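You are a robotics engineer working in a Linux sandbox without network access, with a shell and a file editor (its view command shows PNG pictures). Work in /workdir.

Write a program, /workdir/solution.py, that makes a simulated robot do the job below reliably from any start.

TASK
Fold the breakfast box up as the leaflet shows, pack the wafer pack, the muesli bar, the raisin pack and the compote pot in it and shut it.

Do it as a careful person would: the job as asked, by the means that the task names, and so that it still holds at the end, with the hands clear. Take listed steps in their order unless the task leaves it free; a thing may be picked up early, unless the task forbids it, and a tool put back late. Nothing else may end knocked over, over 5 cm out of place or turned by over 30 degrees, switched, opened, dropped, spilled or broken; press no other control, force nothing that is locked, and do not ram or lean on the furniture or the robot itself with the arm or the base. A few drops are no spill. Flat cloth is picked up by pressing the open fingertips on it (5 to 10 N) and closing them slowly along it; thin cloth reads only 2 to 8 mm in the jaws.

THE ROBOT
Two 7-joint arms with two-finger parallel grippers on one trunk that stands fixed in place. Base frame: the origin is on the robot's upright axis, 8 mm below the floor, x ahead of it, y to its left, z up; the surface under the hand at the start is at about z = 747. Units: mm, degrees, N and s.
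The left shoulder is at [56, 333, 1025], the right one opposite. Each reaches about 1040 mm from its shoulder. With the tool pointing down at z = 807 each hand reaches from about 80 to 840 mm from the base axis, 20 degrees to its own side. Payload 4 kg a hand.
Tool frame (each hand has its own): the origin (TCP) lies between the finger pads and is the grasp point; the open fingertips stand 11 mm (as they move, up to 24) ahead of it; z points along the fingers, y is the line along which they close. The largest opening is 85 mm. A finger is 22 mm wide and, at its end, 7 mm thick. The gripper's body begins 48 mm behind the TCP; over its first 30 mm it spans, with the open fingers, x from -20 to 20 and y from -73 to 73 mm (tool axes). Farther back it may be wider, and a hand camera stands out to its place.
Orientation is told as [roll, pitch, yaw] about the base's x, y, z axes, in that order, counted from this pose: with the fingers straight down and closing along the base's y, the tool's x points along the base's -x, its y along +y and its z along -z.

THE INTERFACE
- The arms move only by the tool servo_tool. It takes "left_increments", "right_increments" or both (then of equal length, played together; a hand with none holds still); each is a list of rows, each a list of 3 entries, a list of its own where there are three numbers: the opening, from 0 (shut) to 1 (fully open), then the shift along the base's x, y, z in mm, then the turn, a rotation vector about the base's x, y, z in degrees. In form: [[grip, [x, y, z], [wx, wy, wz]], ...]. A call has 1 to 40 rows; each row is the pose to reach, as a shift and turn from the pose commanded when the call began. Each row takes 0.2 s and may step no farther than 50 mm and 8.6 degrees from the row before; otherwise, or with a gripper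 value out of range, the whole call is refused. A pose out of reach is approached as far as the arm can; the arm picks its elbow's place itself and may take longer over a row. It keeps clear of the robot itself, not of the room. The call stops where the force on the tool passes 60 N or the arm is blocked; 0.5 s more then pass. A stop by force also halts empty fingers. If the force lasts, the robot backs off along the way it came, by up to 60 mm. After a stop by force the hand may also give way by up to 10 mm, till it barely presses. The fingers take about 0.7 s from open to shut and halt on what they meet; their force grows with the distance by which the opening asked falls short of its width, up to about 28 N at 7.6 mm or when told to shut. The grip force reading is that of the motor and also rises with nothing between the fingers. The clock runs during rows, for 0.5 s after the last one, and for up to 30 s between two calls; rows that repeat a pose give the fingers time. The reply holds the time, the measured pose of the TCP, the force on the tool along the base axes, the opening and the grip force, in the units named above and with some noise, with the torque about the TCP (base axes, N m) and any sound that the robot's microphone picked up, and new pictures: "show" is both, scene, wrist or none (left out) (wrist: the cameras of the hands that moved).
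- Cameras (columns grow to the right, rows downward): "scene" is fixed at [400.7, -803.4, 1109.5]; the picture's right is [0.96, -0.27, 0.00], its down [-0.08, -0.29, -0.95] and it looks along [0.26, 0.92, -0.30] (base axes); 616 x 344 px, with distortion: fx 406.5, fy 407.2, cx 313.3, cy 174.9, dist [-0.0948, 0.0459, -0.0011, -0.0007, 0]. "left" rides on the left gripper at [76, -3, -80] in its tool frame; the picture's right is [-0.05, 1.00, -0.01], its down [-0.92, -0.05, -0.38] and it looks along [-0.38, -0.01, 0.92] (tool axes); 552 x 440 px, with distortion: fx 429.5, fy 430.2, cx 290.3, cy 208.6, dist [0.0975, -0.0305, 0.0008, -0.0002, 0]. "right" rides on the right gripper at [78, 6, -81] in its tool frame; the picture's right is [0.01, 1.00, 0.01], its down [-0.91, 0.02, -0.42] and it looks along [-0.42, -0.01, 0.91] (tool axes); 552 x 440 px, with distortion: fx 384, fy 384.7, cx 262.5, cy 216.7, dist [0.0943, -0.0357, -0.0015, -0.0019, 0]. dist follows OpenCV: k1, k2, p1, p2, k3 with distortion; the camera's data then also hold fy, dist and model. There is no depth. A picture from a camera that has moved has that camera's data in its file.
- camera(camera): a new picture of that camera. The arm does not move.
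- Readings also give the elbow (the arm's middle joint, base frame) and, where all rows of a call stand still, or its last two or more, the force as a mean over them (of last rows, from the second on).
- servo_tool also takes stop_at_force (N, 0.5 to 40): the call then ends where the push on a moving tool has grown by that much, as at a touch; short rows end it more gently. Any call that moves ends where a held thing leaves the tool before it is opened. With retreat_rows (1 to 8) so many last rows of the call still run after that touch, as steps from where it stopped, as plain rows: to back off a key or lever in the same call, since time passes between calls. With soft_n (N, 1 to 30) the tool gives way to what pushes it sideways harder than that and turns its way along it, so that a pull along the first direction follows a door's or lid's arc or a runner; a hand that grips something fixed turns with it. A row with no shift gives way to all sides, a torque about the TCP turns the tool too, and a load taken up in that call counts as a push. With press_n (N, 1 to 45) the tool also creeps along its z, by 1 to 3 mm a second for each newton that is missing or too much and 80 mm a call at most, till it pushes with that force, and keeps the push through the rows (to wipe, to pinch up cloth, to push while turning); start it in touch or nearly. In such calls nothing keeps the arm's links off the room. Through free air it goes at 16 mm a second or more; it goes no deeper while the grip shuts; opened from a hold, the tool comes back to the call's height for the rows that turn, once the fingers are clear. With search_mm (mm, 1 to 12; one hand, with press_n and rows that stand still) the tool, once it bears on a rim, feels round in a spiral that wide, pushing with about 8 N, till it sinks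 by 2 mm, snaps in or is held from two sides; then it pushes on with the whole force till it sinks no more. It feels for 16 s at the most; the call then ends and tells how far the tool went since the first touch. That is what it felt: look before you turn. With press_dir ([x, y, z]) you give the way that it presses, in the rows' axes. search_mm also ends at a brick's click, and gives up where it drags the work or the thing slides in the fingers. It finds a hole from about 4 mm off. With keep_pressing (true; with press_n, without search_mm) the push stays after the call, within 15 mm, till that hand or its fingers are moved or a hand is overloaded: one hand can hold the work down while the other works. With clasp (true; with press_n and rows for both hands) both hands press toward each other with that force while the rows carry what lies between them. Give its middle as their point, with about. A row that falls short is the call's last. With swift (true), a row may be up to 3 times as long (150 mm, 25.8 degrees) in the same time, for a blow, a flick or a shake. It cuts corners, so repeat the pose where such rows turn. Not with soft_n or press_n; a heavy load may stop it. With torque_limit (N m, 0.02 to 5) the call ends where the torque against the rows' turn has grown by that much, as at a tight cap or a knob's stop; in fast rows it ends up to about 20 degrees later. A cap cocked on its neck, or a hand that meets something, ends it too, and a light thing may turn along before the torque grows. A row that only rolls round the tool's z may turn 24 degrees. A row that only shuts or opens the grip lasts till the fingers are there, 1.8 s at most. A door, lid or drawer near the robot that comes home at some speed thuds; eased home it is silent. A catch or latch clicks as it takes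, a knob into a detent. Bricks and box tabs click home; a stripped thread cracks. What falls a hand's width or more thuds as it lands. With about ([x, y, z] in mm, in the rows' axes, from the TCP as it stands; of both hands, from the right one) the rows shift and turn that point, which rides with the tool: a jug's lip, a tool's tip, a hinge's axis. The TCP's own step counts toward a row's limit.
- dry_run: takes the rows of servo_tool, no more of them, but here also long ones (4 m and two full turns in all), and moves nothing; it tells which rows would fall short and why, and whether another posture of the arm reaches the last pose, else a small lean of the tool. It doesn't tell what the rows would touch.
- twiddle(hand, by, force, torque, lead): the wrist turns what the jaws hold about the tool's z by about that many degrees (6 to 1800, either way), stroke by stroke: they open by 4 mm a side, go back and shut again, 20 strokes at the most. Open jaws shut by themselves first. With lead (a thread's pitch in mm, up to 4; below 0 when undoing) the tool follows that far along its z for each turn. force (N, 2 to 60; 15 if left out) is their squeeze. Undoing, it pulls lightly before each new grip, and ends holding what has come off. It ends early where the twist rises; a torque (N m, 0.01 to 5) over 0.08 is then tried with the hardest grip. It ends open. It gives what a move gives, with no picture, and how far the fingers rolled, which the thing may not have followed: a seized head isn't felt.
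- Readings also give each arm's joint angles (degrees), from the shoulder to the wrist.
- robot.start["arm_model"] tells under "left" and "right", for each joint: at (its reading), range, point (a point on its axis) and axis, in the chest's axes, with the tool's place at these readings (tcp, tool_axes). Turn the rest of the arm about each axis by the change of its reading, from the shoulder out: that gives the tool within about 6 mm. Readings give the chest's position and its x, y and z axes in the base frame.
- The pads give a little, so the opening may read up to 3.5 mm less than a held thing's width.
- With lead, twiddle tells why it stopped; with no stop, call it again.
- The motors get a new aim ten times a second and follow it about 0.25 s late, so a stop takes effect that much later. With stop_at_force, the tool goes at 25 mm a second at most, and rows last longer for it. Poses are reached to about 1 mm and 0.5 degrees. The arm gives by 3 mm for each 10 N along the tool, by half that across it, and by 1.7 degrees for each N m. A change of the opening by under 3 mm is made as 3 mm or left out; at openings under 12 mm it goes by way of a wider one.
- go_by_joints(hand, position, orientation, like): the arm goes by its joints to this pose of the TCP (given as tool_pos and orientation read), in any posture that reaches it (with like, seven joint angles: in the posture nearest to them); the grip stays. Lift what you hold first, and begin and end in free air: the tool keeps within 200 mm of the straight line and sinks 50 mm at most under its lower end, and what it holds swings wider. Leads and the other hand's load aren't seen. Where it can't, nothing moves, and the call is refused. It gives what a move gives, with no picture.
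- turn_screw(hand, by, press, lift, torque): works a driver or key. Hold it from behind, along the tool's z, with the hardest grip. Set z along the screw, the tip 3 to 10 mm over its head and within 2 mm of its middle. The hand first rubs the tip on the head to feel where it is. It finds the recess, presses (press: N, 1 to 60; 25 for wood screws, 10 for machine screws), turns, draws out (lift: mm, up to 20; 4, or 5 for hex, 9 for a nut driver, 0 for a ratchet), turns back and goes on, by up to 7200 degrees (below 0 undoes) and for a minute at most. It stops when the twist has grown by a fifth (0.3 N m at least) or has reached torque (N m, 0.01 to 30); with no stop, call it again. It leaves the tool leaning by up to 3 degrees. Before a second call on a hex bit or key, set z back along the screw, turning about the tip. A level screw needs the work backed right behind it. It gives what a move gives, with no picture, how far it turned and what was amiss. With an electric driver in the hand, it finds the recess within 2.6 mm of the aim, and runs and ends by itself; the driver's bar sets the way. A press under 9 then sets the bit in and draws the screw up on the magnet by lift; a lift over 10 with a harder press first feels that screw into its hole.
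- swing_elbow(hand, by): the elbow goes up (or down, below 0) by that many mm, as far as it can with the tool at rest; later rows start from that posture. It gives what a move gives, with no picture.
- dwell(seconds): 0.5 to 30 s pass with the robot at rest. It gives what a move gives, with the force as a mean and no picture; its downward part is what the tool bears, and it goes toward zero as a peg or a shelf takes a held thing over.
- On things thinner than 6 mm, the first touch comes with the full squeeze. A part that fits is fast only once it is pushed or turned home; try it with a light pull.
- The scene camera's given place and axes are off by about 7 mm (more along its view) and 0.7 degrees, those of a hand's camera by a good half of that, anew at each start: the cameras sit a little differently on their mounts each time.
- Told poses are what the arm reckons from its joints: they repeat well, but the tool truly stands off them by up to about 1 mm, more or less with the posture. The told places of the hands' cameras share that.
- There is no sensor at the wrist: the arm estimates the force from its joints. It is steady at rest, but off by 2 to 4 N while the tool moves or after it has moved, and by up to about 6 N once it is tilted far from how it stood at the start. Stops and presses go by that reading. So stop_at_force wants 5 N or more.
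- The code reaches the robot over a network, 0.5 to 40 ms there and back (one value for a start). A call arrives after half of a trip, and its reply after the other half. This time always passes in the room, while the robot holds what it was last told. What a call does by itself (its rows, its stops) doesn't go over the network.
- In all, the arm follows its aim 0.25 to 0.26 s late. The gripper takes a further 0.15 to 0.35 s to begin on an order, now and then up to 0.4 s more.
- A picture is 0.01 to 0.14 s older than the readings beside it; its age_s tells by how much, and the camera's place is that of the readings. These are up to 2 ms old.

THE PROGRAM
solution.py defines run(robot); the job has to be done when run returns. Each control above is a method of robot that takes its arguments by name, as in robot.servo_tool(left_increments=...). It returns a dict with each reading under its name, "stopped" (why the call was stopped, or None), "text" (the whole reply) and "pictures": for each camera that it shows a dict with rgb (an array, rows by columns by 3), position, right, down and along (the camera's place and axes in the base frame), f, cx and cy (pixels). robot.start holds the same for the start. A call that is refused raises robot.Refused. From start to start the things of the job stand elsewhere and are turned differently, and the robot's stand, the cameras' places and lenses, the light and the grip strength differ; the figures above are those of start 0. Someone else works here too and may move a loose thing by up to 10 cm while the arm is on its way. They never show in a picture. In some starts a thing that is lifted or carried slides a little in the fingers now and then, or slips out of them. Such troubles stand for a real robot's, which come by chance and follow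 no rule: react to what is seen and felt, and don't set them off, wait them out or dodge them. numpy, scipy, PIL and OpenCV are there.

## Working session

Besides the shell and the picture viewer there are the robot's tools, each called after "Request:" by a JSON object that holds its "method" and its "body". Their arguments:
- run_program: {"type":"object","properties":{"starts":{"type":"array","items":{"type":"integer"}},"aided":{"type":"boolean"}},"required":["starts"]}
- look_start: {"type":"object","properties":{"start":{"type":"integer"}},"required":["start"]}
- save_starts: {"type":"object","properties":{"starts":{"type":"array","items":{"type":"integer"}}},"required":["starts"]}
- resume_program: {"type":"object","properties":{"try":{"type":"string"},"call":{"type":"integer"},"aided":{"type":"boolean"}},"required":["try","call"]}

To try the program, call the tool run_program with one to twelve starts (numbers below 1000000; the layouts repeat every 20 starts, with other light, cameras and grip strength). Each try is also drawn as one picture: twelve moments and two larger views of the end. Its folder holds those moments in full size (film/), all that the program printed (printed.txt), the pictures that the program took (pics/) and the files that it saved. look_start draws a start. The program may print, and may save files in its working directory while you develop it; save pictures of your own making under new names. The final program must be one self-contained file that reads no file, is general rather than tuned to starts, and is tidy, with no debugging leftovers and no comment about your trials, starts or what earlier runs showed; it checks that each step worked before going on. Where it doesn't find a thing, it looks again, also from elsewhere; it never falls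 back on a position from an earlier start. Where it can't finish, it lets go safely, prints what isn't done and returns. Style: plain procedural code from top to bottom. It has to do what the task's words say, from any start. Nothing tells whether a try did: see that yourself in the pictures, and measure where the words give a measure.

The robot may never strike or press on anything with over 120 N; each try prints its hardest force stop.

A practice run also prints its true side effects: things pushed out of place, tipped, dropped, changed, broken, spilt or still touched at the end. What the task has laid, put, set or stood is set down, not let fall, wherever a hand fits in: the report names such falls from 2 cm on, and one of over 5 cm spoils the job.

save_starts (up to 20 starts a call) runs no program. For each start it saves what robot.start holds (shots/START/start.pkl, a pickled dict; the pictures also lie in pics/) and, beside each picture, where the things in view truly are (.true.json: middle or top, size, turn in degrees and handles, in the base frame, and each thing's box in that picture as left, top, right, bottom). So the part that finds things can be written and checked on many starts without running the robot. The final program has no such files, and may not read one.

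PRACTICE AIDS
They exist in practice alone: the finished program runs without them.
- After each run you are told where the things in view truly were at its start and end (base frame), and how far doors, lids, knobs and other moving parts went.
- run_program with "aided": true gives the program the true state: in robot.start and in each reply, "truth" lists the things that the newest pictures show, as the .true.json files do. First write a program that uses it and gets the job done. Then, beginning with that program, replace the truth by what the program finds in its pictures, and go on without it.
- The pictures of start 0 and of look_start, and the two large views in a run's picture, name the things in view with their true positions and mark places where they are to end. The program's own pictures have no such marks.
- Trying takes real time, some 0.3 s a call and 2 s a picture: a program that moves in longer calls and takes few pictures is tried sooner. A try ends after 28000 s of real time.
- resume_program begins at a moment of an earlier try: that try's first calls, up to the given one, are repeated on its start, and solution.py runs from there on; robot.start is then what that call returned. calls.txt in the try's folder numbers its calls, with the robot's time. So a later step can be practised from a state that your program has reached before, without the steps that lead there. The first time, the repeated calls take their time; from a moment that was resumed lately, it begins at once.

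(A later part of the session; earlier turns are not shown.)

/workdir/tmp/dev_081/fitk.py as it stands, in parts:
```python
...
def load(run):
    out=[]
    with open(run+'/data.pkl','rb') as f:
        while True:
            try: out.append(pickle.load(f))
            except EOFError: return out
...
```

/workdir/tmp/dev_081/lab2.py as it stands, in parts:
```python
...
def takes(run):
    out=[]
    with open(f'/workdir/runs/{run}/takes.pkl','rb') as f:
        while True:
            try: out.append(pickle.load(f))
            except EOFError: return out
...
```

```bash
cd /workdir && python3 - <<'E'
import pickle,cv2,numpy as np
T=[]
with open('runs/089_start342/takes.pkl','rb') as f:
    while True:
        try: t=pickle.load(f)
        except EOFError: break
        if 'still_there' in t['where']:
            im=cv2.imdecode(t['png'],1)[...,::-1].copy(); im=cv2.resize(im,(276,220),interpolation=cv2.INTER_AREA); cv2.putText(im,str(t['call']),(3,15),0,.55,(0,255,255),2); T.append(im); print(t['call'],t['where'])
while len(T)%4: T.append(T[0]*0)
cv2.imwrite('tmp/a.png',np.vstack([np.hstack(T[i:i+4]) for i in range(0,len(T),4)]))
E
./F contrast slopes_of
```

```text
55 still_there:2<pick_up:19
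96 still_there:2<pick_up:19
123 still_there:2<pick_up:19
212 still_there:2<pick_up:19
263 still_there:2<pick_up:19
523 still_there:2<pick_up:19
585 still_there:2<pick_up:19
643 still_there:2<pick_up:19
def contrast(pic, pixels, normals):
    across, down = slopes_of(pic)
    return np.linalg.norm(sample(across, pixels) * normals[..., :1] + sample(down, pixels) * normals[..., 1:], axis=-1) / 1.7

def slopes_of(pic):
    """Slopes of the three colours along the picture's columns and rows, as shares of the brightness thereabouts."""
    if "slopes" not in pic:
        rgb = cv2.GaussianBlur(pic["rgb"].astype(np.float32), (0, 0), 0.8)
        level = cv2.GaussianBlur(rgb.mean(2), (0, 0), 8)[..., None] + 20
        pic["slopes"] = [cv2.Sobel(rgb, cv2.CV_32F, *d, scale=1 / 8) / level for d in ((1, 0), (0, 1))]
    return pic["slopes"]
```

View /workdir/tmp/a.png

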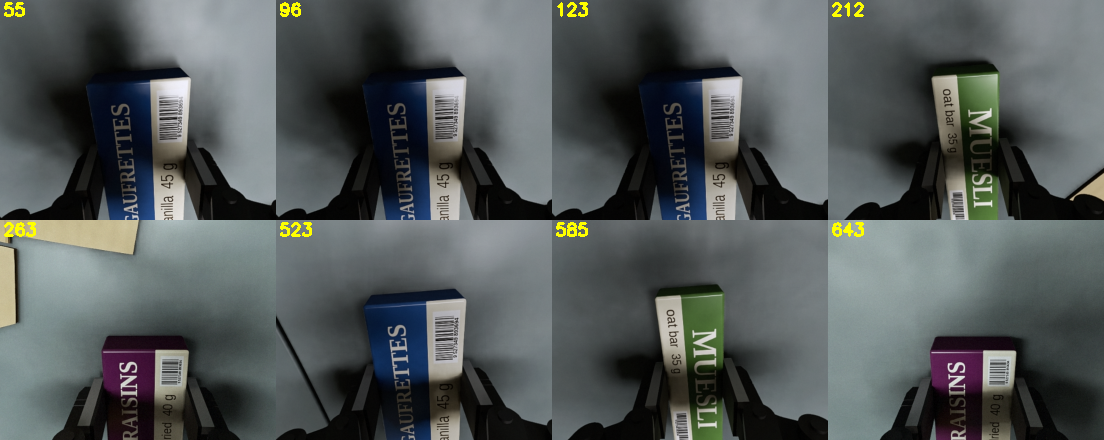

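```bash
cd /workdir && ./M --final && diff tmp/final_081.py solution.py; cp solution.py tmp/final_090.py; md5sum solution.py; python3 -m pyflakes solution.py 2>&1 | head; awk 'length>150' solution.py | wc -l
```

```text
1229a1230
>     furthest = 155 if end > 0 else 167  # a back ear that springs out past square holds the back wall down
1240c1241
<         if move({hand: [at(a) for a in np.linspace(-45, 155, 14)]}, step=15, stop_at_force=16)["stopped"]:
---
>         if move({hand: [at(a) for a in np.linspace(-45, furthest, 14)]}, step=15, stop_at_force=16)["stopped"]:
1369a1371,1376
> def bending(angle, force=(0, 6, -2)):
>     """The back hand with one finger behind the upright back wall and the other behind the lid, which it bends over by that angle."""
>     above = 16.5 + 1.5 * np.tan(np.radians(angle / 2))
>     return jaws_at(-1, -88.1, 38, 90 - angle + np.degrees(np.arcsin(above * np.sin(np.radians(angle)) / 80)), 80, force, finger=1)
> 
> 
1372a1380
>     far, bend = (187, 24) if "flap" in S["locked"] else (232, 36)  # bent any farther, the flap would meet the front hand
1374c1382
<     move({hand: [jaws_at(-1, -395, 150, 60, 0), jaws_at(-1, -370, 35, 68, 0), jaws_at(-1, -315, 35, 68, 0)]}, step=25)
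---
>     move({hand: [jaws_at(-1, -395, 150, 60, 0), jaws_at(-1, -370, 35, 68, 0), jaws_at(-1, -83 - far, 35, 68, 0)]}, step=25)
1376,1377c1384,1387
<     move({hand: [jaws_at(-1, *(-86.6 * V - rot(U, -a) @ (r * V))[1:], 68, 0) for a, r in ((18, 232), (32, 230), (45, 205), (55, 150))]}, step=20)
<     move({hand: [jaws_at(-1, -135, 112, 72, 80, finger=-1), jaws_at(-1, -88.1, 38, 72, 80, 6 * V, finger=1)]}, step=8)
---
>     arc = (18, far), (32, far - 2), (45, far - 27), (55, 150)
>     move({hand: [jaws_at(-1, *(-86.6 * V - rot(U, -a) @ (r * V))[1:], 68, 0) for a, r in arc]}, step=20)
>     move({hand: [jaws_at(-1, v, w, 72, 80, n * V, finger=1) for v, w, n in ((-160, 24, 0), (-128, 24, 0), (-88.1, 38, 6))]}, step=8)
>     move({hand: bending(bend)}, turn=4)
1388c1398
<     return angle + S["angles"]["lid"] > 35
---
>     return angle > 15 and angle + S["angles"]["lid"] > 35
1541,1544d1550
< 
<     def bending(angle, force=(0, 6, -2)):
<         above = 16.5 + 1.5 * np.tan(np.radians(angle / 2))
<         return jaws_at(-1, -88.1, 38, 90 - angle + np.degrees(np.arcsin(above * np.sin(np.radians(angle)) / 80)), 80, force, finger=1)
af940f6b05b68bec1d0b191d123b4c47  solution.py
python3.13: No module named pyflakes
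1
```

Request:
{"method": "run_program", "body": {"starts": [360,361,362,363,364,365,366,367,368,369]}}

```text
start 360: the program ran to its end; ended at 962 s after 536 calls; force stops 0; side effects: none; picture: runs/090_start360/film.png
truly, at the start (base frame, mm): breakfast box middle [575.0, 158.0, 749.0], turned 160.0 degrees; wafer pack middle [576.0, 552.0, 759.0], turned 95.0 degrees; breakfast box inside top [575.0, 156.0, 750.0], turned 160.0 degrees; muesli bar middle [598.0, -304.0, 756.0], turned -143.0 degrees; raisin pack middle [443.0, 451.0, 757.0], turned -25.0 degrees; compote pot middle [802.0, -235.0, 760.0], turned 172.0 degrees; breakfast box lid flap middle [464.0, -147.0, 749.0], turned to 0.0 degrees (shut 90.0, open 0.0); breakfast box lid middle [499.0, -50.0, 749.0], turned to 0.0 degrees (shut 90.0, open 0.0); breakfast box right lid wing middle [392.0, -15.0, 749.0], turned to 0.0 degrees (shut 90.0, open 0.0); breakfast box right front ear middle [498.0, 306.0, 749.0], turned to -0.0 degrees (shut 90.0, open 0.0); breakfast box right side middle [459.0, 200.0, 749.0], turned to 0.0 degrees (shut 90.0, open 0.0); breakfast box left lid wing middle [604.0, -92.0, 749.0], turned to 0.0 degrees (shut 90.0, open 0.0); breakfast box back wall middle [536.0, 51.0, 749.0], turned to -0.0 degrees (shut 90.0, open 0.0); breakfast box front wall middle [614.0, 264.0, 749.0], turned to -0.0 degrees (shut 90.0, open 0.0); breakfast box right back ear middle [421.0, 94.0, 749.0], turned to 0.0 degrees (shut 90.0, open 0.0); breakfast box wall top middle [624.0, 292.0, 749.0], turned to -0.0 degrees (shut 90.0, open 0.0)
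truly, at the end (base frame, mm): breakfast box middle [490.0, 106.0, 749.0], turned 179.0 degrees; short divider middle [614.0, -560.0, 771.0], turned 4.0 degrees; long divider middle [617.0, -599.0, 771.0], turned 4.0 degrees; short divider middle [619.0, -637.0, 771.0], turned 4.0 degrees; divider holder middle [619.0, -637.0, 755.0], turned -86.0 degrees; long divider middle [622.0, -676.0, 771.0], turned 4.0 degrees; breakfast box wall top middle [491.0, 189.0, 802.0], turned to 83.4 degrees (shut 90.0, open 0.0); short divider middle [625.0, -714.0, 771.0], turned 4.0 degrees; breakfast box front wall middle [491.0, 193.0, 776.0], turned to 89.5 degrees (shut 90.0, open 0.0); breakfast box inner wall middle [491.0, 186.0, 777.0], turned to 95.8 degrees (shut 90.0, open 0.0); breakfast box lid flap middle [491.0, 181.0, 779.0], turned to 87.4 degrees (shut 90.0, open 0.0)
truly, parts that move: breakfast box lid flap turns from 90 (shut) to 0 (open) degrees: 0 at the start, 0 to 115.4 on the way, 87.4 at the end; breakfast box lid turns from 90 (shut) to 0 (open) degrees: 0 at the start, -1.1 to 92.4 on the way, 92.4 at the end; breakfast box right lid wing turns from 90 (shut) to 0 (open) degrees: 0 at the start, 0 to 163 on the way, 94.2 at the end; breakfast box right front ear turns from 90 (shut) to 0 (open) degrees: -0 at the start, -34.6 to 147.6 on the way, 89.6 at the end; breakfast box right side turns from 90 (shut) to 0 (open) degrees: 0 at the start, 0 to 148.5 on the way, 89.3 at the end; breakfast box left lid wing turns from 90 (shut) to 0 (open) degrees: 0 at the start, 0 to 170 on the way, 98.1 at the end; breakfast box back wall turns from 90 (shut) to 0 (open) degrees: -0 at the start, -2.4 to 90.5 on the way, 88 at the end; breakfast box front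 wall turns from 90 (shut) to 0 (open) degrees: -0 at the start, -0 to 91.7 on the way, 89.5 at the end
The box is folded, packed and shut.

start 361: the program ran to its end; ended at 1138 s after 661 calls; force stops 0; side effects: none; picture: runs/090_start361/film.png
truly, at the start (base frame, mm): breakfast box middle [554.0, 64.0, 745.0], turned 177.0 degrees; wafer pack middle [447.0, 438.0, 755.0], turned 170.0 degrees; breakfast box inside top [554.0, 62.0, 746.0], turned 177.0 degrees; muesli bar middle [472.0, 310.0, 753.0], turned 39.0 degrees; raisin pack middle [430.0, -298.0, 753.0], turned 115.0 degrees; compote pot middle [550.0, -362.0, 755.0], turned -54.0 degrees; breakfast box lid middle [544.0, -157.0, 745.0], turned to 0.0 degrees (shut 90.0, open 0.0); breakfast box right lid wing middle [432.0, -156.0, 745.0], turned to 0.0 degrees (shut 90.0, open 0.0); breakfast box lid flap middle [540.0, -260.0, 745.0], turned to 0.0 degrees (shut 90.0, open 0.0); breakfast box back wall middle [549.0, -49.0, 745.0], turned to -0.0 degrees (shut 90.0, open 0.0); breakfast box left lid wing middle [657.0, -165.0, 745.0], turned to 0.0 degrees (shut 90.0, open 0.0); breakfast box right back ear middle [426.0, -43.0, 745.0], turned to 0.0 degrees (shut 90.0, open 0.0); breakfast box left back ear middle [672.0, -54.0, 745.0], turned to 0.0 degrees (shut 90.0, open 0.0); breakfast box inner wall middle [562.0, 236.0, 745.0], turned to -0.0 degrees (shut 90.0, open 0.0); breakfast box right front ear middle [436.0, 182.0, 745.0], turned to -0.0 degrees (shut 90.0, open 0.0); breakfast box wall top middle [560.0, 207.0, 745.0], turned to -0.0 degrees (shut 90.0, open 0.0)
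truly, at the end (base frame, mm): breakfast box middle [467.0, 106.0, 745.0], turned -179.0 degrees; short divider middle [581.0, -534.0, 769.0], turned -3.0 degrees; long divider middle [579.0, -577.0, 769.0], turned -3.0 degrees; short divider middle [577.0, -620.0, 769.0], turned -3.0 degrees; divider holder middle [577.0, -620.0, 752.0], turned -93.0 degrees; long divider middle [575.0, -663.0, 769.0], turned -3.0 degrees; breakfast box wall top middle [466.0, 190.0, 798.0], turned to 89.7 degrees (shut 90.0, open 0.0); breakfast box front wall middle [466.0, 193.0, 772.0], turned to 89.5 degrees (shut 90.0, open 0.0); breakfast box inner wall middle [466.0, 186.0, 772.0], turned to 89.5 degrees (shut 90.0, open 0.0); breakfast box lid flap middle [466.0, 181.0, 774.0], turned to 87.0 degrees (shut 90.0, open 0.0); short divider middle [600.0, -749.0, 765.0], turned 7.0 degrees; breakfast box left front ear middle [533.0, 190.0, 771.0], turned to 89.6 degrees (shut 90.0, open 0.0)
truly, parts that move: breakfast box lid turns from 90 (shut) to 0 (open) degrees: 0 at the start, -1 to 92.8 on the way, 92.8 at the end; breakfast box right lid wing turns from 90 (shut) to 0 (open) degrees: 0 at the start, 0 to 164.1 on the way, 94.9 at the end; breakfast box lid flap turns from 90 (shut) to 0 (open) degrees: 0 at the start, 0 to 125.4 on the way, 87 at the end; breakfast box back wall turns from 90 (shut) to 0 (open) degrees: -0 at the start, -2.3 to 90.5 on the way, 87.7 at the end; breakfast box left lid wing turns from 90 (shut) to 0 (open) degrees: 0 at the start, 0 to 170.5 on the way, 98.3 at the end; breakfast box right back ear turns from 90 (shut) to 0 (open) degrees: 0 at the start, -37.3 to 159.7 on the way, 89.7 at the end; breakfast box left back ear turns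 from 90 (shut) to 0 (open) degrees: 0 at the start, -34.3 to 158.3 on the way, 89.5 at the end; breakfast box inner wall turns from 90 (shut) to 0 (open) degrees: -0 at the start, -0 to 107.3 on the way, 89.5 at the end
The box is folded, packed and shut.

start 362: the program ran to its end; ended at 716 s after 373 calls; force stops 0; side effects: none; picture: runs/090_start362/film.png
truly, at the start (base frame, mm): breakfast box middle [620.0, -56.0, 733.0], turned 1.0 degrees; wafer pack middle [460.0, 357.0, 743.0], turned 81.0 degrees; breakfast box inside top [620.0, -55.0, 735.0], turned 1.0 degrees; muesli bar middle [647.0, 379.0, 742.0], turned -144.0 degrees; raisin pack middle [463.0, -277.0, 741.0], turned 13.0 degrees; compote pot middle [804.0, -280.0, 743.0], turned -136.0 degrees; breakfast box left lid wing middle [502.0, 165.0, 733.0], turned to 0.0 degrees (shut 90.0, open 0.0); breakfast box left front ear middle [500.0, -172.0, 733.0], turned to -0.0 degrees (shut 90.0, open 0.0); breakfast box lid flap middle [613.0, 268.0, 733.0], turned to 0.0 degrees (shut 90.0, open 0.0); breakfast box lid middle [615.0, 165.0, 733.0], turned to 0.0 degrees (shut 90.0, open 0.0); breakfast box inner wall middle [624.0, -229.0, 733.0], turned to -0.0 degrees (shut 90.0, open 0.0); breakfast box wall top middle [624.0, -200.0, 733.0], turned to -0.0 degrees (shut 90.0, open 0.0); breakfast box front wall middle [623.0, -170.0, 733.0], turned to -0.0 degrees (shut 90.0, open 0.0); breakfast box left back ear middle [495.0, 53.0, 733.0], turned to 0.0 degrees (shut 90.0, open 0.0); breakfast box left side middle [497.0, -59.0, 733.0], turned to 0.0 degrees (shut 90.0, open 0.0); breakfast box back wall middle [618.0, 57.0, 733.0], turned to -0.0 degrees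 (shut 90.0, open 0.0)
truly, at the end (base frame, mm): breakfast box middle [509.0, -80.0, 779.0], turned 0.0 degrees; wafer pack middle [458.0, 447.0, 743.0], turned 0.0 degrees; breakfast box inside top [509.0, -78.0, 780.0], turned 0.0 degrees; muesli bar middle [704.0, 393.0, 742.0], turned -180.0 degrees; raisin pack middle [494.0, -486.0, 741.0], turned 0.0 degrees; compote pot middle [804.0, -280.0, 743.0], turned -136.0 degrees; breakfast box lid flap middle [509.0, 216.0, 784.0], turned to 52.1 degrees (shut 90.0, open 0.0); short divider middle [649.0, -655.0, 755.0], turned 7.0 degrees; long divider middle [653.0, -694.0, 755.0], turned 7.0 degrees; breakfast box wall top middle [509.0, -123.0, 869.0], turned to 88.7 degrees (shut 90.0, open 0.0); breakfast box inner wall middle [509.0, -134.0, 844.0], turned to 90.5 degrees (shut 90.0, open 0.0); short divider middle [658.0, -733.0, 755.0], turned 7.0 degrees; long divider middle [662.0, -771.0, 755.0], turned 7.0 degrees
truly, parts that move: breakfast box left lid wing turns from 90 (shut) to 0 (open) degrees: 0 at the start, 0 to 0.2 on the way, 0.2 at the end; breakfast box left front ear turns from 90 (shut) to 0 (open) degrees: -0 at the start, -43.8 to 145.7 on the way, 89.6 at the end; breakfast box lid flap turns from 90 (shut) to 0 (open) degrees: 0 at the start, 0 to 101.8 on the way, 52.1 at the end; breakfast box lid turns from 90 (shut) to 0 (open) degrees: 0 at the start, -1 to 37.4 on the way, 11 at the end; breakfast box inner wall turns from 90 (shut) to 0 (open) degrees: -0 at the start, -0 to 108.8 on the way, 90.5 at the end; breakfast box wall top turns from 90 (shut) to 0 (open) degrees: -0 at the start, -0.1 to 107.9 on the way, 88.7 at the end; breakfast box front wall turns from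 90 (shut) to 0 (open) degrees: -0 at the start, -0 to 91.2 on the way, 89.5 at the end; breakfast box left back ear turns from 90 (shut) to 0 (open) degrees: 0 at the start, -43.8 to 159.1 on the way, 89.6 at the end
Stopped: the far wing of the box wouldn't stay up. Not done: folding the lid's wings and flap, packing the food, shutting the box.

start 363: the program ran to its end; ended at 996 s after 551 calls; force stops 0; side effects: none; picture: runs/090_start363/film.png
truly, at the start (base frame, mm): breakfast box middle [610.0, 12.0, 738.0], turned 175.0 degrees; wafer pack middle [527.0, 334.0, 747.0], turned 56.0 degrees; breakfast box inside top [610.0, 10.0, 739.0], turned 175.0 degrees; muesli bar middle [707.0, 378.0, 746.0], turned -127.0 degrees; raisin pack middle [609.0, -487.0, 746.0], turned 120.0 degrees; compote pot middle [736.0, -391.0, 749.0], turned 65.0 degrees; breakfast box right front ear middle [498.0, 135.0, 738.0], turned to -0.0 degrees (shut 90.0, open 0.0); breakfast box front wall middle [621.0, 124.0, 738.0], turned to -0.0 degrees (shut 90.0, open 0.0); breakfast box wall top middle [623.0, 154.0, 738.0], turned to -0.0 degrees (shut 90.0, open 0.0); breakfast box inner wall middle [626.0, 183.0, 738.0], turned to -0.0 degrees (shut 90.0, open 0.0); breakfast box right side middle [487.0, 23.0, 738.0], turned to 0.0 degrees (shut 90.0, open 0.0); breakfast box right lid wing middle [477.0, -201.0, 738.0], turned to 0.0 degrees (shut 90.0, open 0.0); breakfast box lid middle [589.0, -209.0, 738.0], turned to 0.0 degrees (shut 90.0, open 0.0); breakfast box right back ear middle [477.0, -89.0, 738.0], turned to 0.0 degrees (shut 90.0, open 0.0); breakfast box back wall middle [599.0, -101.0, 738.0], turned to -0.0 degrees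 (shut 90.0, open 0.0); breakfast box left front ear middle [743.0, 112.0, 738.0], turned to -0.0 degrees (shut 90.0, open 0.0)
truly, at the end (base frame, mm): breakfast box middle [534.0, 106.0, 738.0], turned -178.0 degrees; short divider middle [578.0, -655.0, 760.0], turned -3.0 degrees; long divider middle [575.0, -694.0, 760.0], turned -3.0 degrees; short divider middle [573.0, -733.0, 760.0], turned -3.0 degrees; breakfast box wall top middle [531.0, 189.0, 791.0], turned to 90.2 degrees (shut 90.0, open 0.0); divider holder middle [573.0, -733.0, 744.0], turned -93.0 degrees; breakfast box front wall middle [531.0, 193.0, 765.0], turned to 89.5 degrees (shut 90.0, open 0.0); breakfast box inner wall middle [531.0, 186.0, 765.0], turned to 89.0 degrees (shut 90.0, open 0.0); breakfast box lid flap middle [532.0, 181.0, 766.0], turned to 86.6 degrees (shut 90.0, open 0.0); breakfast box left front ear middle [599.0, 191.0, 764.0], turned to 89.6 degrees (shut 90.0, open 0.0)
truly, parts that move: breakfast box right front ear turns from 90 (shut) to 0 (open) degrees: -0 at the start, -32.1 to 147 on the way, 89.6 at the end; breakfast box front wall turns from 90 (shut) to 0 (open) degrees: -0 at the start, -0 to 91.3 on the way, 89.5 at the end; breakfast box wall top turns from 90 (shut) to 0 (open) degrees: -0 at the start, -0.1 to 109.6 on the way, 90.2 at the end; breakfast box inner wall turns from 90 (shut) to 0 (open) degrees: -0 at the start, -0 to 108.6 on the way, 89 at the end; breakfast box right side turns from 90 (shut) to 0 (open) degrees: 0 at the start, 0 to 147.9 on the way, 89.9 at the end; breakfast box right lid wing turns from 90 (shut) to 0 (open) degrees: 0 at the start, 0 to 165.5 on the way, 95.5 at the end; breakfast box lid turns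 from 90 (shut) to 0 (open) degrees: 0 at the start, -1 to 93.2 on the way, 93.2 at the end; breakfast box right back ear turns from 90 (shut) to 0 (open) degrees: 0 at the start, -32 to 158.5 on the way, 89.5 at the end
The box is folded, packed and shut.

start 364: the program ran to its end; ended at 1121 s after 648 calls; force stops 0; side effects: none; picture: runs/090_start364/film.png
truly, at the start (base frame, mm): breakfast box middle [564.0, 110.0, 734.0], turned -173.0 degrees; wafer pack middle [786.0, 323.0, 743.0], turned 166.0 degrees; breakfast box inside top [564.0, 109.0, 735.0], turned -173.0 degrees; muesli bar middle [497.0, 424.0, 742.0], turned 99.0 degrees; raisin pack middle [747.0, -250.0, 743.0], turned 143.0 degrees; compote pot middle [473.0, -277.0, 744.0], turned 95.0 degrees; breakfast box right lid wing middle [480.0, -127.0, 734.0], turned to 0.0 degrees (shut 90.0, open 0.0); breakfast box lid flap middle [604.0, -212.0, 734.0], turned to 0.0 degrees (shut 90.0, open 0.0); breakfast box lid middle [591.0, -109.0, 734.0], turned to 0.0 degrees (shut 90.0, open 0.0); breakfast box wall top middle [546.0, 252.0, 734.0], turned to -0.0 degrees (shut 90.0, open 0.0); breakfast box front wall middle [550.0, 223.0, 734.0], turned to -0.0 degrees (shut 90.0, open 0.0); breakfast box right front ear middle [428.0, 207.0, 734.0], turned to -0.0 degrees (shut 90.0, open 0.0); breakfast box inner wall middle [542.0, 281.0, 734.0], turned to -0.0 degrees (shut 90.0, open 0.0); breakfast box right back ear middle [456.0, -17.0, 734.0], turned to 0.0 degrees (shut 90.0, open 0.0); breakfast box right side middle [442.0, 95.0, 734.0], turned to 0.0 degrees (shut 90.0, open 0.0); breakfast box back wall middle [578.0, -2.0, 734.0], turned to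 -0.0 degrees (shut 90.0, open 0.0)
truly, at the end (base frame, mm): breakfast box middle [518.0, 102.0, 734.0], turned -176.0 degrees; short divider middle [646.0, -601.0, 755.0], turned 3.0 degrees; long divider middle [648.0, -638.0, 755.0], turned 3.0 degrees; breakfast box wall top middle [512.0, 185.0, 787.0], turned to 89.2 degrees (shut 90.0, open 0.0); breakfast box front wall middle [512.0, 189.0, 761.0], turned to 89.5 degrees (shut 90.0, open 0.0); long divider middle [652.0, -711.0, 755.0], turned 3.0 degrees; breakfast box inner wall middle [512.0, 182.0, 761.0], turned to 90.0 degrees (shut 90.0, open 0.0); breakfast box lid flap middle [513.0, 177.0, 762.0], turned to 86.6 degrees (shut 90.0, open 0.0); breakfast box left front ear middle [579.0, 190.0, 760.0], turned to 89.6 degrees (shut 90.0, open 0.0)
truly, parts that move: breakfast box right lid wing turns from 90 (shut) to 0 (open) degrees: 0 at the start, 0 to 166.2 on the way, 95.8 at the end; breakfast box lid flap turns from 90 (shut) to 0 (open) degrees: 0 at the start, 0 to 114.8 on the way, 86.6 at the end; breakfast box lid turns from 90 (shut) to 0 (open) degrees: 0 at the start, -1.1 to 93.2 on the way, 93.2 at the end; breakfast box wall top turns from 90 (shut) to 0 (open) degrees: -0 at the start, -0.1 to 105 on the way, 89.2 at the end; breakfast box front wall turns from 90 (shut) to 0 (open) degrees: -0 at the start, -0 to 91.4 on the way, 89.5 at the end; breakfast box right front ear turns from 90 (shut) to 0 (open) degrees: -0 at the start, -30.6 to 147.2 on the way, 89.6 at the end; breakfast box inner wall turns from 90 (shut) to 0 (open) degrees: -0 at the start, -0 to 102.4 on the way, 90 at the end; breakfast box right back ear turns from 90 (shut) to 0 (open) degrees: 0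 at the start, -30.6 to 157.3 on the way, 89.5 at the end
The box is folded, packed and shut.

start 365: the program ran to its end; ended at 1064 s after 607 calls; force stops 0; side effects: none; picture: runs/090_start365/film.png
truly, at the start (base frame, mm): breakfast box middle [601.0, 32.0, 744.0], turned 159.0 degrees; wafer pack middle [579.0, 322.0, 753.0], turned 95.0 degrees; breakfast box inside top [600.0, 31.0, 745.0], turned 159.0 degrees; muesli bar middle [743.0, 436.0, 751.0], turned 122.0 degrees; raisin pack middle [696.0, -392.0, 752.0], turned -64.0 degrees; compote pot middle [743.0, -196.0, 755.0], turned 85.0 degrees; breakfast box lid middle [522.0, -174.0, 744.0], turned to 0.0 degrees (shut 90.0, open 0.0); breakfast box back wall middle [560.0, -73.0, 744.0], turned to -0.0 degrees (shut 90.0, open 0.0); breakfast box right lid wing middle [415.0, -137.0, 744.0], turned to 0.0 degrees (shut 90.0, open 0.0); breakfast box left lid wing middle [626.0, -218.0, 744.0], turned to 0.0 degrees (shut 90.0, open 0.0); breakfast box right back ear middle [446.0, -29.0, 744.0], turned to 0.0 degrees (shut 90.0, open 0.0); breakfast box lid flap middle [485.0, -271.0, 744.0], turned to 0.0 degrees (shut 90.0, open 0.0); breakfast box left back ear middle [675.0, -117.0, 744.0], turned to 0.0 degrees (shut 90.0, open 0.0); breakfast box right front ear middle [526.0, 181.0, 744.0], turned to -0.0 degrees (shut 90.0, open 0.0); breakfast box right side middle [486.0, 76.0, 744.0], turned to 0.0 degrees (shut 90.0, open 0.0); breakfast box front wall middle [641.0, 138.0, 744.0], turned to -0.0 degrees (shut 90.0, open 0.0)
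truly, at the end (base frame, mm): breakfast box middle [532.0, 115.0, 744.0], turned 179.0 degrees; breakfast box wall top middle [533.0, 198.0, 797.0], turned to 89.8 degrees (shut 90.0, open 0.0); short divider middle [663.0, -664.0, 765.0], turned 4.0 degrees; breakfast box front wall middle [533.0, 202.0, 771.0], turned to 89.5 degrees (shut 90.0, open 0.0); breakfast box inner wall middle [533.0, 195.0, 771.0], turned to 89.5 degrees (shut 90.0, open 0.0); breakfast box lid flap middle [533.0, 190.0, 773.0], turned to 86.7 degrees (shut 90.0, open 0.0); long divider middle [665.0, -702.0, 765.0], turned 4.0 degrees; short divider middle [668.0, -741.0, 765.0], turned 4.0 degrees; divider holder middle [668.0, -741.0, 750.0], turned -86.0 degrees
truly, parts that move: breakfast box lid turns from 90 (shut) to 0 (open) degrees: 0 at the start, -1 to 93.1 on the way, 93.1 at the end; breakfast box back wall turns from 90 (shut) to 0 (open) degrees: -0 at the start, -2.3 to 90.5 on the way, 87.7 at the end; breakfast box right lid wing turns from 90 (shut) to 0 (open) degrees: 0 at the start, 0 to 163.7 on the way, 94.5 at the end; breakfast box left lid wing turns from 90 (shut) to 0 (open) degrees: 0 at the start, 0 to 169.7 on the way, 97.7 at the end; breakfast box right back ear turns from 90 (shut) to 0 (open) degrees: 0 at the start, -40 to 158 on the way, 89.5 at the end; breakfast box lid flap turns from 90 (shut) to 0 (open) degrees: 0 at the start, 0 to 115.4 on the way, 86.7 at the end; breakfast box left back ear turns from 90 (shut) to 0 (open) degrees: 0 at the start, -28.1 to 159.4 on the way, 89.5 at the end; breakfast box right front ear turns from 90 (shut) to 0 (open) degrees: -0 at the start, -40.1 to 147.3 on the way, 89.6 at the end
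The box is folded, packed and shut.

start 366: the program ran to its end; ended at 1063 s after 591 calls; force stops 0; side effects: none; picture: runs/090_start366/film.png
truly, at the start (base frame, mm): breakfast box middle [523.0, -23.0, 733.0], turned -166.0 degrees; wafer pack middle [486.0, 345.0, 743.0], turned 139.0 degrees; breakfast box inside top [523.0, -25.0, 735.0], turned -166.0 degrees; muesli bar middle [717.0, 319.0, 740.0], turned -93.0 degrees; raisin pack middle [751.0, -417.0, 742.0], turned -19.0 degrees; compote pot middle [536.0, -438.0, 744.0], turned -125.0 degrees; breakfast box right lid wing middle [466.0, -268.0, 733.0], turned to 0.0 degrees (shut 90.0, open 0.0); breakfast box lid middle [575.0, -238.0, 733.0], turned to 0.0 degrees (shut 90.0, open 0.0); breakfast box right back ear middle [430.0, -162.0, 733.0], turned to 0.0 degrees (shut 90.0, open 0.0); breakfast box inner wall middle [482.0, 145.0, 733.0], turned to -0.0 degrees (shut 90.0, open 0.0); breakfast box lid flap middle [599.0, -339.0, 733.0], turned to 0.0 degrees (shut 90.0, open 0.0); breakfast box back wall middle [550.0, -133.0, 733.0], turned to -0.0 degrees (shut 90.0, open 0.0); breakfast box wall top middle [489.0, 116.0, 733.0], turned to -0.0 degrees (shut 90.0, open 0.0); breakfast box front wall middle [496.0, 87.0, 733.0], turned to -0.0 degrees (shut 90.0, open 0.0); breakfast box left front ear middle [616.0, 115.0, 733.0], turned to -0.0 degrees (shut 90.0, open 0.0); breakfast box left lid wing middle [685.0, -215.0, 733.0], turned to 0.0 degrees (shut 90.0, open 0.0)
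truly, at the end (base frame, mm): breakfast box middle [462.0, 104.0, 733.0], turned -177.0 degrees; short divider middle [481.0, -655.0, 755.0], turned -4.0 degrees; long divider middle [478.0, -694.0, 755.0], turned -4.0 degrees; short divider middle [475.0, -733.0, 755.0], turned -4.0 degrees; divider holder middle [475.0, -733.0, 739.0], turned -94.0 degrees; breakfast box wall top middle [458.0, 187.0, 786.0], turned to 87.9 degrees (shut 90.0, open 0.0); long divider middle [472.0, -771.0, 755.0], turned -4.0 degrees; breakfast box front wall middle [458.0, 191.0, 760.0], turned to 89.5 degrees (shut 90.0, open 0.0); breakfast box inner wall middle [458.0, 184.0, 760.0], turned to 91.3 degrees (shut 90.0, open 0.0); breakfast box left front ear middle [525.0, 191.0, 760.0], turned to 89.6 degrees (shut 90.0, open 0.0); breakfast box lid flap middle [459.0, 179.0, 762.0], turned to 86.7 degrees (shut 90.0, open 0.0); short divider middle [469.0, -810.0, 755.0], turned -4.0 degrees
truly, parts that move: breakfast box right lid wing turns from 90 (shut) to 0 (open) degrees: 0 at the start, 0 to 164.8 on the way, 95.4 at the end; breakfast box lid turns from 90 (shut) to 0 (open) degrees: 0 at the start, -1 to 93.1 on the way, 93.1 at the end; breakfast box right back ear turns from 90 (shut) to 0 (open) degrees: 0 at the start, -36.6 to 157 on the way, 89.5 at the end; breakfast box inner wall turns from 90 (shut) to 0 (open) degrees: -0 at the start, -0 to 107.7 on the way, 91.3 at the end; breakfast box lid flap turns from 90 (shut) to 0 (open) degrees: 0 at the start, 0 to 115.3 on the way, 86.7 at the end; breakfast box back wall turns from 90 (shut) to 0 (open) degrees: -0 at the start, -2.3 to 90.5 on the way, 87.8 at the end; breakfast box wall top turns from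 90 (shut) to 0 (open) degrees: -0 at the start, -0.2 to 103.1 on the way, 87.9 at the end; breakfast box front wall turns from 90 (shut) to 0 (open) degrees: -0 at the start, -0 to 90.7 on the way, 89.5 at the end
The box is folded, packed and shut.

start 367: the program ran to its end; ended at 1017 s after 568 calls; force stops 0; side effects: none; picture: runs/090_start367/film.png
truly, at the start (base frame, mm): breakfast box middle [570.0, 115.0, 740.0], turned 145.0 degrees; wafer pack middle [710.0, 443.0, 749.0], turned 47.0 degrees; breakfast box inside top [569.0, 114.0, 741.0], turned 145.0 degrees; muesli bar middle [528.0, 461.0, 747.0], turned 162.0 degrees; raisin pack middle [525.0, -370.0, 748.0], turned -114.0 degrees; compote pot middle [546.0, -288.0, 751.0], turned 125.0 degrees; breakfast box right front ear middle [534.0, 278.0, 740.0], turned to -0.0 degrees (shut 90.0, open 0.0); breakfast box right side middle [469.0, 186.0, 740.0], turned to 0.0 degrees (shut 90.0, open 0.0); breakfast box front wall middle [635.0, 208.0, 740.0], turned to -0.0 degrees (shut 90.0, open 0.0); breakfast box wall top middle [652.0, 232.0, 740.0], turned to -0.0 degrees (shut 90.0, open 0.0); breakfast box left lid wing middle [533.0, -133.0, 740.0], turned to 0.0 degrees (shut 90.0, open 0.0); breakfast box inner wall middle [669.0, 256.0, 740.0], turned to -0.0 degrees (shut 90.0, open 0.0); breakfast box left back ear middle [606.0, -48.0, 740.0], turned to 0.0 degrees (shut 90.0, open 0.0); breakfast box lid middle [442.0, -66.0, 740.0], turned to -0.0 degrees (shut 90.0, open 0.0); breakfast box back wall middle [505.0, 23.0, 740.0], turned to -0.0 degrees (shut 90.0, open 0.0); breakfast box lid flap middle [383.0, -151.0, 740.0], turned to 0.0 degrees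 (shut 90.0, open 0.0)
truly, at the end (base frame, mm): breakfast box middle [509.0, 107.0, 740.0], turned 178.0 degrees; short divider middle [576.0, -649.0, 761.0], turned -3.0 degrees; long divider middle [574.0, -687.0, 761.0], turned -3.0 degrees; short divider middle [573.0, -725.0, 761.0], turned -3.0 degrees; breakfast box wall top middle [512.0, 190.0, 793.0], turned to 88.9 degrees (shut 90.0, open 0.0); divider holder middle [573.0, -725.0, 746.0], turned -93.0 degrees; breakfast box front wall middle [512.0, 193.0, 766.0], turned to 89.5 degrees (shut 90.0, open 0.0); breakfast box inner wall middle [512.0, 186.0, 767.0], turned to 90.3 degrees (shut 90.0, open 0.0); long divider middle [571.0, -763.0, 761.0], turned -3.0 degrees; breakfast box lid flap middle [512.0, 182.0, 768.0], turned to 86.7 degrees (shut 90.0, open 0.0); breakfast box left front ear middle [579.0, 188.0, 766.0], turned to 89.6 degrees (shut 90.0, open 0.0)
truly, parts that move: breakfast box right front ear turns from 90 (shut) to 0 (open) degrees: -0 at the start, -27.9 to 144.3 on the way, 89.6 at the end; breakfast box right side turns from 90 (shut) to 0 (open) degrees: 0 at the start, 0 to 146.7 on the way, 90 at the end; breakfast box front wall turns from 90 (shut) to 0 (open) degrees: -0 at the start, -0 to 90.6 on the way, 89.5 at the end; breakfast box wall top turns from 90 (shut) to 0 (open) degrees: -0 at the start, -0.1 to 103.5 on the way, 88.9 at the end; breakfast box left lid wing turns from 90 (shut) to 0 (open) degrees: 0 at the start, 0 to 169 on the way, 97.7 at the end; breakfast box inner wall turns from 90 (shut) to 0 (open) degrees: -0 at the start, -0 to 101.1 on the way, 90.3 at the end; breakfast box left back ear turns from 90 (shut) to 0 (open) degrees: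 0 at the start, -41.9 to 158.1 on the way, 89.5 at the end; breakfast box lid turns from 90 (shut) to 0 (open) degrees: -0 at the start, -1 to 93.1 on the way, 93.1 at the end
The box is folded, packed and shut.

start 368: the program ran to its end; ended at 1074 s after 615 calls; force stops 0; side effects: none; picture: runs/090_start368/film.png
truly, at the start (base frame, mm): breakfast box middle [460.0, 101.0, 739.0], turned 166.0 degrees; wafer pack middle [468.0, 392.0, 749.0], turned 146.0 degrees; breakfast box inside top [460.0, 99.0, 740.0], turned 166.0 degrees; muesli bar middle [542.0, -393.0, 747.0], turned 86.0 degrees; raisin pack middle [617.0, 295.0, 748.0], turned -25.0 degrees; compote pot middle [368.0, -450.0, 749.0], turned 131.0 degrees; breakfast box left lid wing middle [517.0, -144.0, 739.0], turned to 0.0 degrees (shut 90.0, open 0.0); breakfast box front wall middle [487.0, 211.0, 739.0], turned to -0.0 degrees (shut 90.0, open 0.0); breakfast box wall top middle [494.0, 240.0, 739.0], turned to -0.0 degrees (shut 90.0, open 0.0); breakfast box inner wall middle [501.0, 268.0, 739.0], turned to -0.0 degrees (shut 90.0, open 0.0); breakfast box lid middle [408.0, -114.0, 739.0], turned to 0.0 degrees (shut 90.0, open 0.0); breakfast box lid flap middle [383.0, -215.0, 739.0], turned to 0.0 degrees (shut 90.0, open 0.0); breakfast box left front ear middle [606.0, 181.0, 739.0], turned to -0.0 degrees (shut 90.0, open 0.0); breakfast box left back ear middle [553.0, -38.0, 739.0], turned to 0.0 degrees (shut 90.0, open 0.0); breakfast box right front ear middle [367.0, 239.0, 739.0], turned to -0.0 degrees (shut 90.0, open 0.0); breakfast box left side middle [580.0, 72.0, 739.0], turned to 0.0 degrees (shut 90.0, open 0.0)
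truly, at the end (base frame, mm): breakfast box middle [460.0, 104.0, 739.0], turned -179.0 degrees; short divider middle [457.0, -635.0, 761.0], turned -2.0 degrees; long divider middle [440.0, -674.0, 761.0], turned -2.0 degrees; short divider middle [453.0, -713.0, 761.0], turned -2.0 degrees; divider holder middle [453.0, -713.0, 745.0], turned -92.0 degrees; breakfast box wall top middle [459.0, 188.0, 792.0], turned to 89.1 degrees (shut 90.0, open 0.0); long divider middle [437.0, -753.0, 761.0], turned -2.0 degrees; breakfast box front wall middle [459.0, 191.0, 765.0], turned to 89.5 degrees (shut 90.0, open 0.0); breakfast box inner wall middle [459.0, 184.0, 766.0], turned to 90.1 degrees (shut 90.0, open 0.0); breakfast box lid flap middle [459.0, 180.0, 767.0], turned to 87.4 degrees (shut 90.0, open 0.0); breakfast box left front ear middle [526.0, 189.0, 765.0], turned to 89.6 degrees (shut 90.0, open 0.0); short divider middle [435.0, -789.0, 761.0], turned -2.0 degrees
truly, parts that move: breakfast box left lid wing turns from 90 (shut) to 0 (open) degrees: 0 at the start, 0 to 168.2 on the way, 97.2 at the end; breakfast box front wall turns from 90 (shut) to 0 (open) degrees: -0 at the start, -0 to 91 on the way, 89.5 at the end; breakfast box wall top turns from 90 (shut) to 0 (open) degrees: -0 at the start, -0.2 to 107.4 on the way, 89.1 at the end; breakfast box inner wall turns from 90 (shut) to 0 (open) degrees: -0 at the start, -0 to 108.3 on the way, 90.1 at the end; breakfast box lid turns from 90 (shut) to 0 (open) degrees: 0 at the start, -1.1 to 92.5 on the way, 92.5 at the end; breakfast box lid flap turns from 90 (shut) to 0 (open) degrees: 0 at the start, 0 to 127.6 on the way, 87.4 at the end; breakfast box left front ear turns from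 90 (shut) to 0 (open) degrees: -0 at the start, -31.4 to 145.9 on the way, 89.6 at the end; breakfast box left back ear turns from 90 (shut) to 0 (open) degrees: 0 at the start, -31.4 to 159.4 on the way, 90 at the end
The box is folded, packed and shut.

start 369: the program ran to its end; ended at 1056 s after 602 calls; force stops 0; side effects: none; picture: runs/090_start369/film.png
truly, at the start (base frame, mm): breakfast box middle [581.0, -32.0, 734.0], turned 171.0 degrees; wafer pack middle [525.0, -425.0, 744.0], turned 8.0 degrees; breakfast box inside top [580.0, -33.0, 735.0], turned 171.0 degrees; muesli bar middle [376.0, 203.0, 741.0], turned 89.0 degrees; raisin pack middle [657.0, 442.0, 743.0], turned 28.0 degrees; compote pot middle [362.0, -101.0, 743.0], turned 54.0 degrees; breakfast box right lid wing middle [436.0, -237.0, 734.0], turned to 0.0 degrees (shut 90.0, open 0.0); breakfast box lid middle [547.0, -250.0, 734.0], turned to 0.0 degrees (shut 90.0, open 0.0); breakfast box back wall middle [564.0, -144.0, 734.0], turned to -0.0 degrees (shut 90.0, open 0.0); breakfast box lid flap middle [532.0, -353.0, 734.0], turned to 0.0 degrees (shut 90.0, open 0.0); breakfast box right back ear middle [442.0, -124.0, 734.0], turned to 0.0 degrees (shut 90.0, open 0.0); breakfast box inner wall middle [607.0, 139.0, 734.0], turned to -0.0 degrees (shut 90.0, open 0.0); breakfast box left lid wing middle [658.0, -271.0, 734.0], turned to 0.0 degrees (shut 90.0, open 0.0); breakfast box wall top middle [602.0, 110.0, 734.0], turned to -0.0 degrees (shut 90.0, open 0.0); breakfast box right front ear middle [476.0, 98.0, 734.0], turned to -0.0 degrees (shut 90.0, open 0.0); breakfast box left back ear middle [685.0, -161.0, 734.0], turned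 to 0.0 degrees (shut 90.0, open 0.0)
truly, at the end (base frame, mm): breakfast box middle [465.0, 109.0, 734.0], turned -179.0 degrees; short divider middle [603.0, -609.0, 757.0], turned -24.0 degrees; long divider middle [587.0, -646.0, 757.0], turned -24.0 degrees; short divider middle [570.0, -683.0, 757.0], turned -24.0 degrees; divider holder middle [570.0, -683.0, 741.0], turned -114.0 degrees; long divider middle [553.0, -721.0, 757.0], turned -24.0 degrees; breakfast box wall top middle [463.0, 192.0, 787.0], turned to 88.9 degrees (shut 90.0, open 0.0); breakfast box front wall middle [463.0, 195.0, 761.0], turned to 89.5 degrees (shut 90.0, open 0.0); breakfast box inner wall middle [463.0, 188.0, 761.0], turned to 90.3 degrees (shut 90.0, open 0.0); breakfast box lid flap middle [463.0, 184.0, 763.0], turned to 86.8 degrees (shut 90.0, open 0.0)
truly, parts that move: breakfast box right lid wing turns from 90 (shut) to 0 (open) degrees: 0 at the start, 0 to 165 on the way, 95.3 at the end; breakfast box lid turns from 90 (shut) to 0 (open) degrees: 0 at the start, -1 to 93 on the way, 93 at the end; breakfast box back wall turns from 90 (shut) to 0 (open) degrees: -0 at the start, -2.3 to 90.5 on the way, 87.7 at the end; breakfast box lid flap turns from 90 (shut) to 0 (open) degrees: 0 at the start, 0 to 111.2 on the way, 86.8 at the end; breakfast box right back ear turns from 90 (shut) to 0 (open) degrees: 0 at the start, -31 to 159.4 on the way, 89.5 at the end; breakfast box inner wall turns from 90 (shut) to 0 (open) degrees: -0 at the start, -0 to 108 on the way, 90.3 at the end; breakfast box left lid wing turns from 90 (shut) to 0 (open) degrees: 0 at the start, 0 to 169.4 on the way, 97.5 at the end; breakfast box wall top turns from 90 (shut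) to 0 (open) degrees: -0 at the start, -0.1 to 107.9 on the way, 88.9 at the end
The box is folded, packed and shut.
```

```bash
cd /workdir && ./C 090
```

```text
360 70 pics
361 73 pics
362 46 pics
363 70 pics
364 73 pics
365 73 pics
366 77 pics
367 71 pics
368 70 pics
369 71 pics
```

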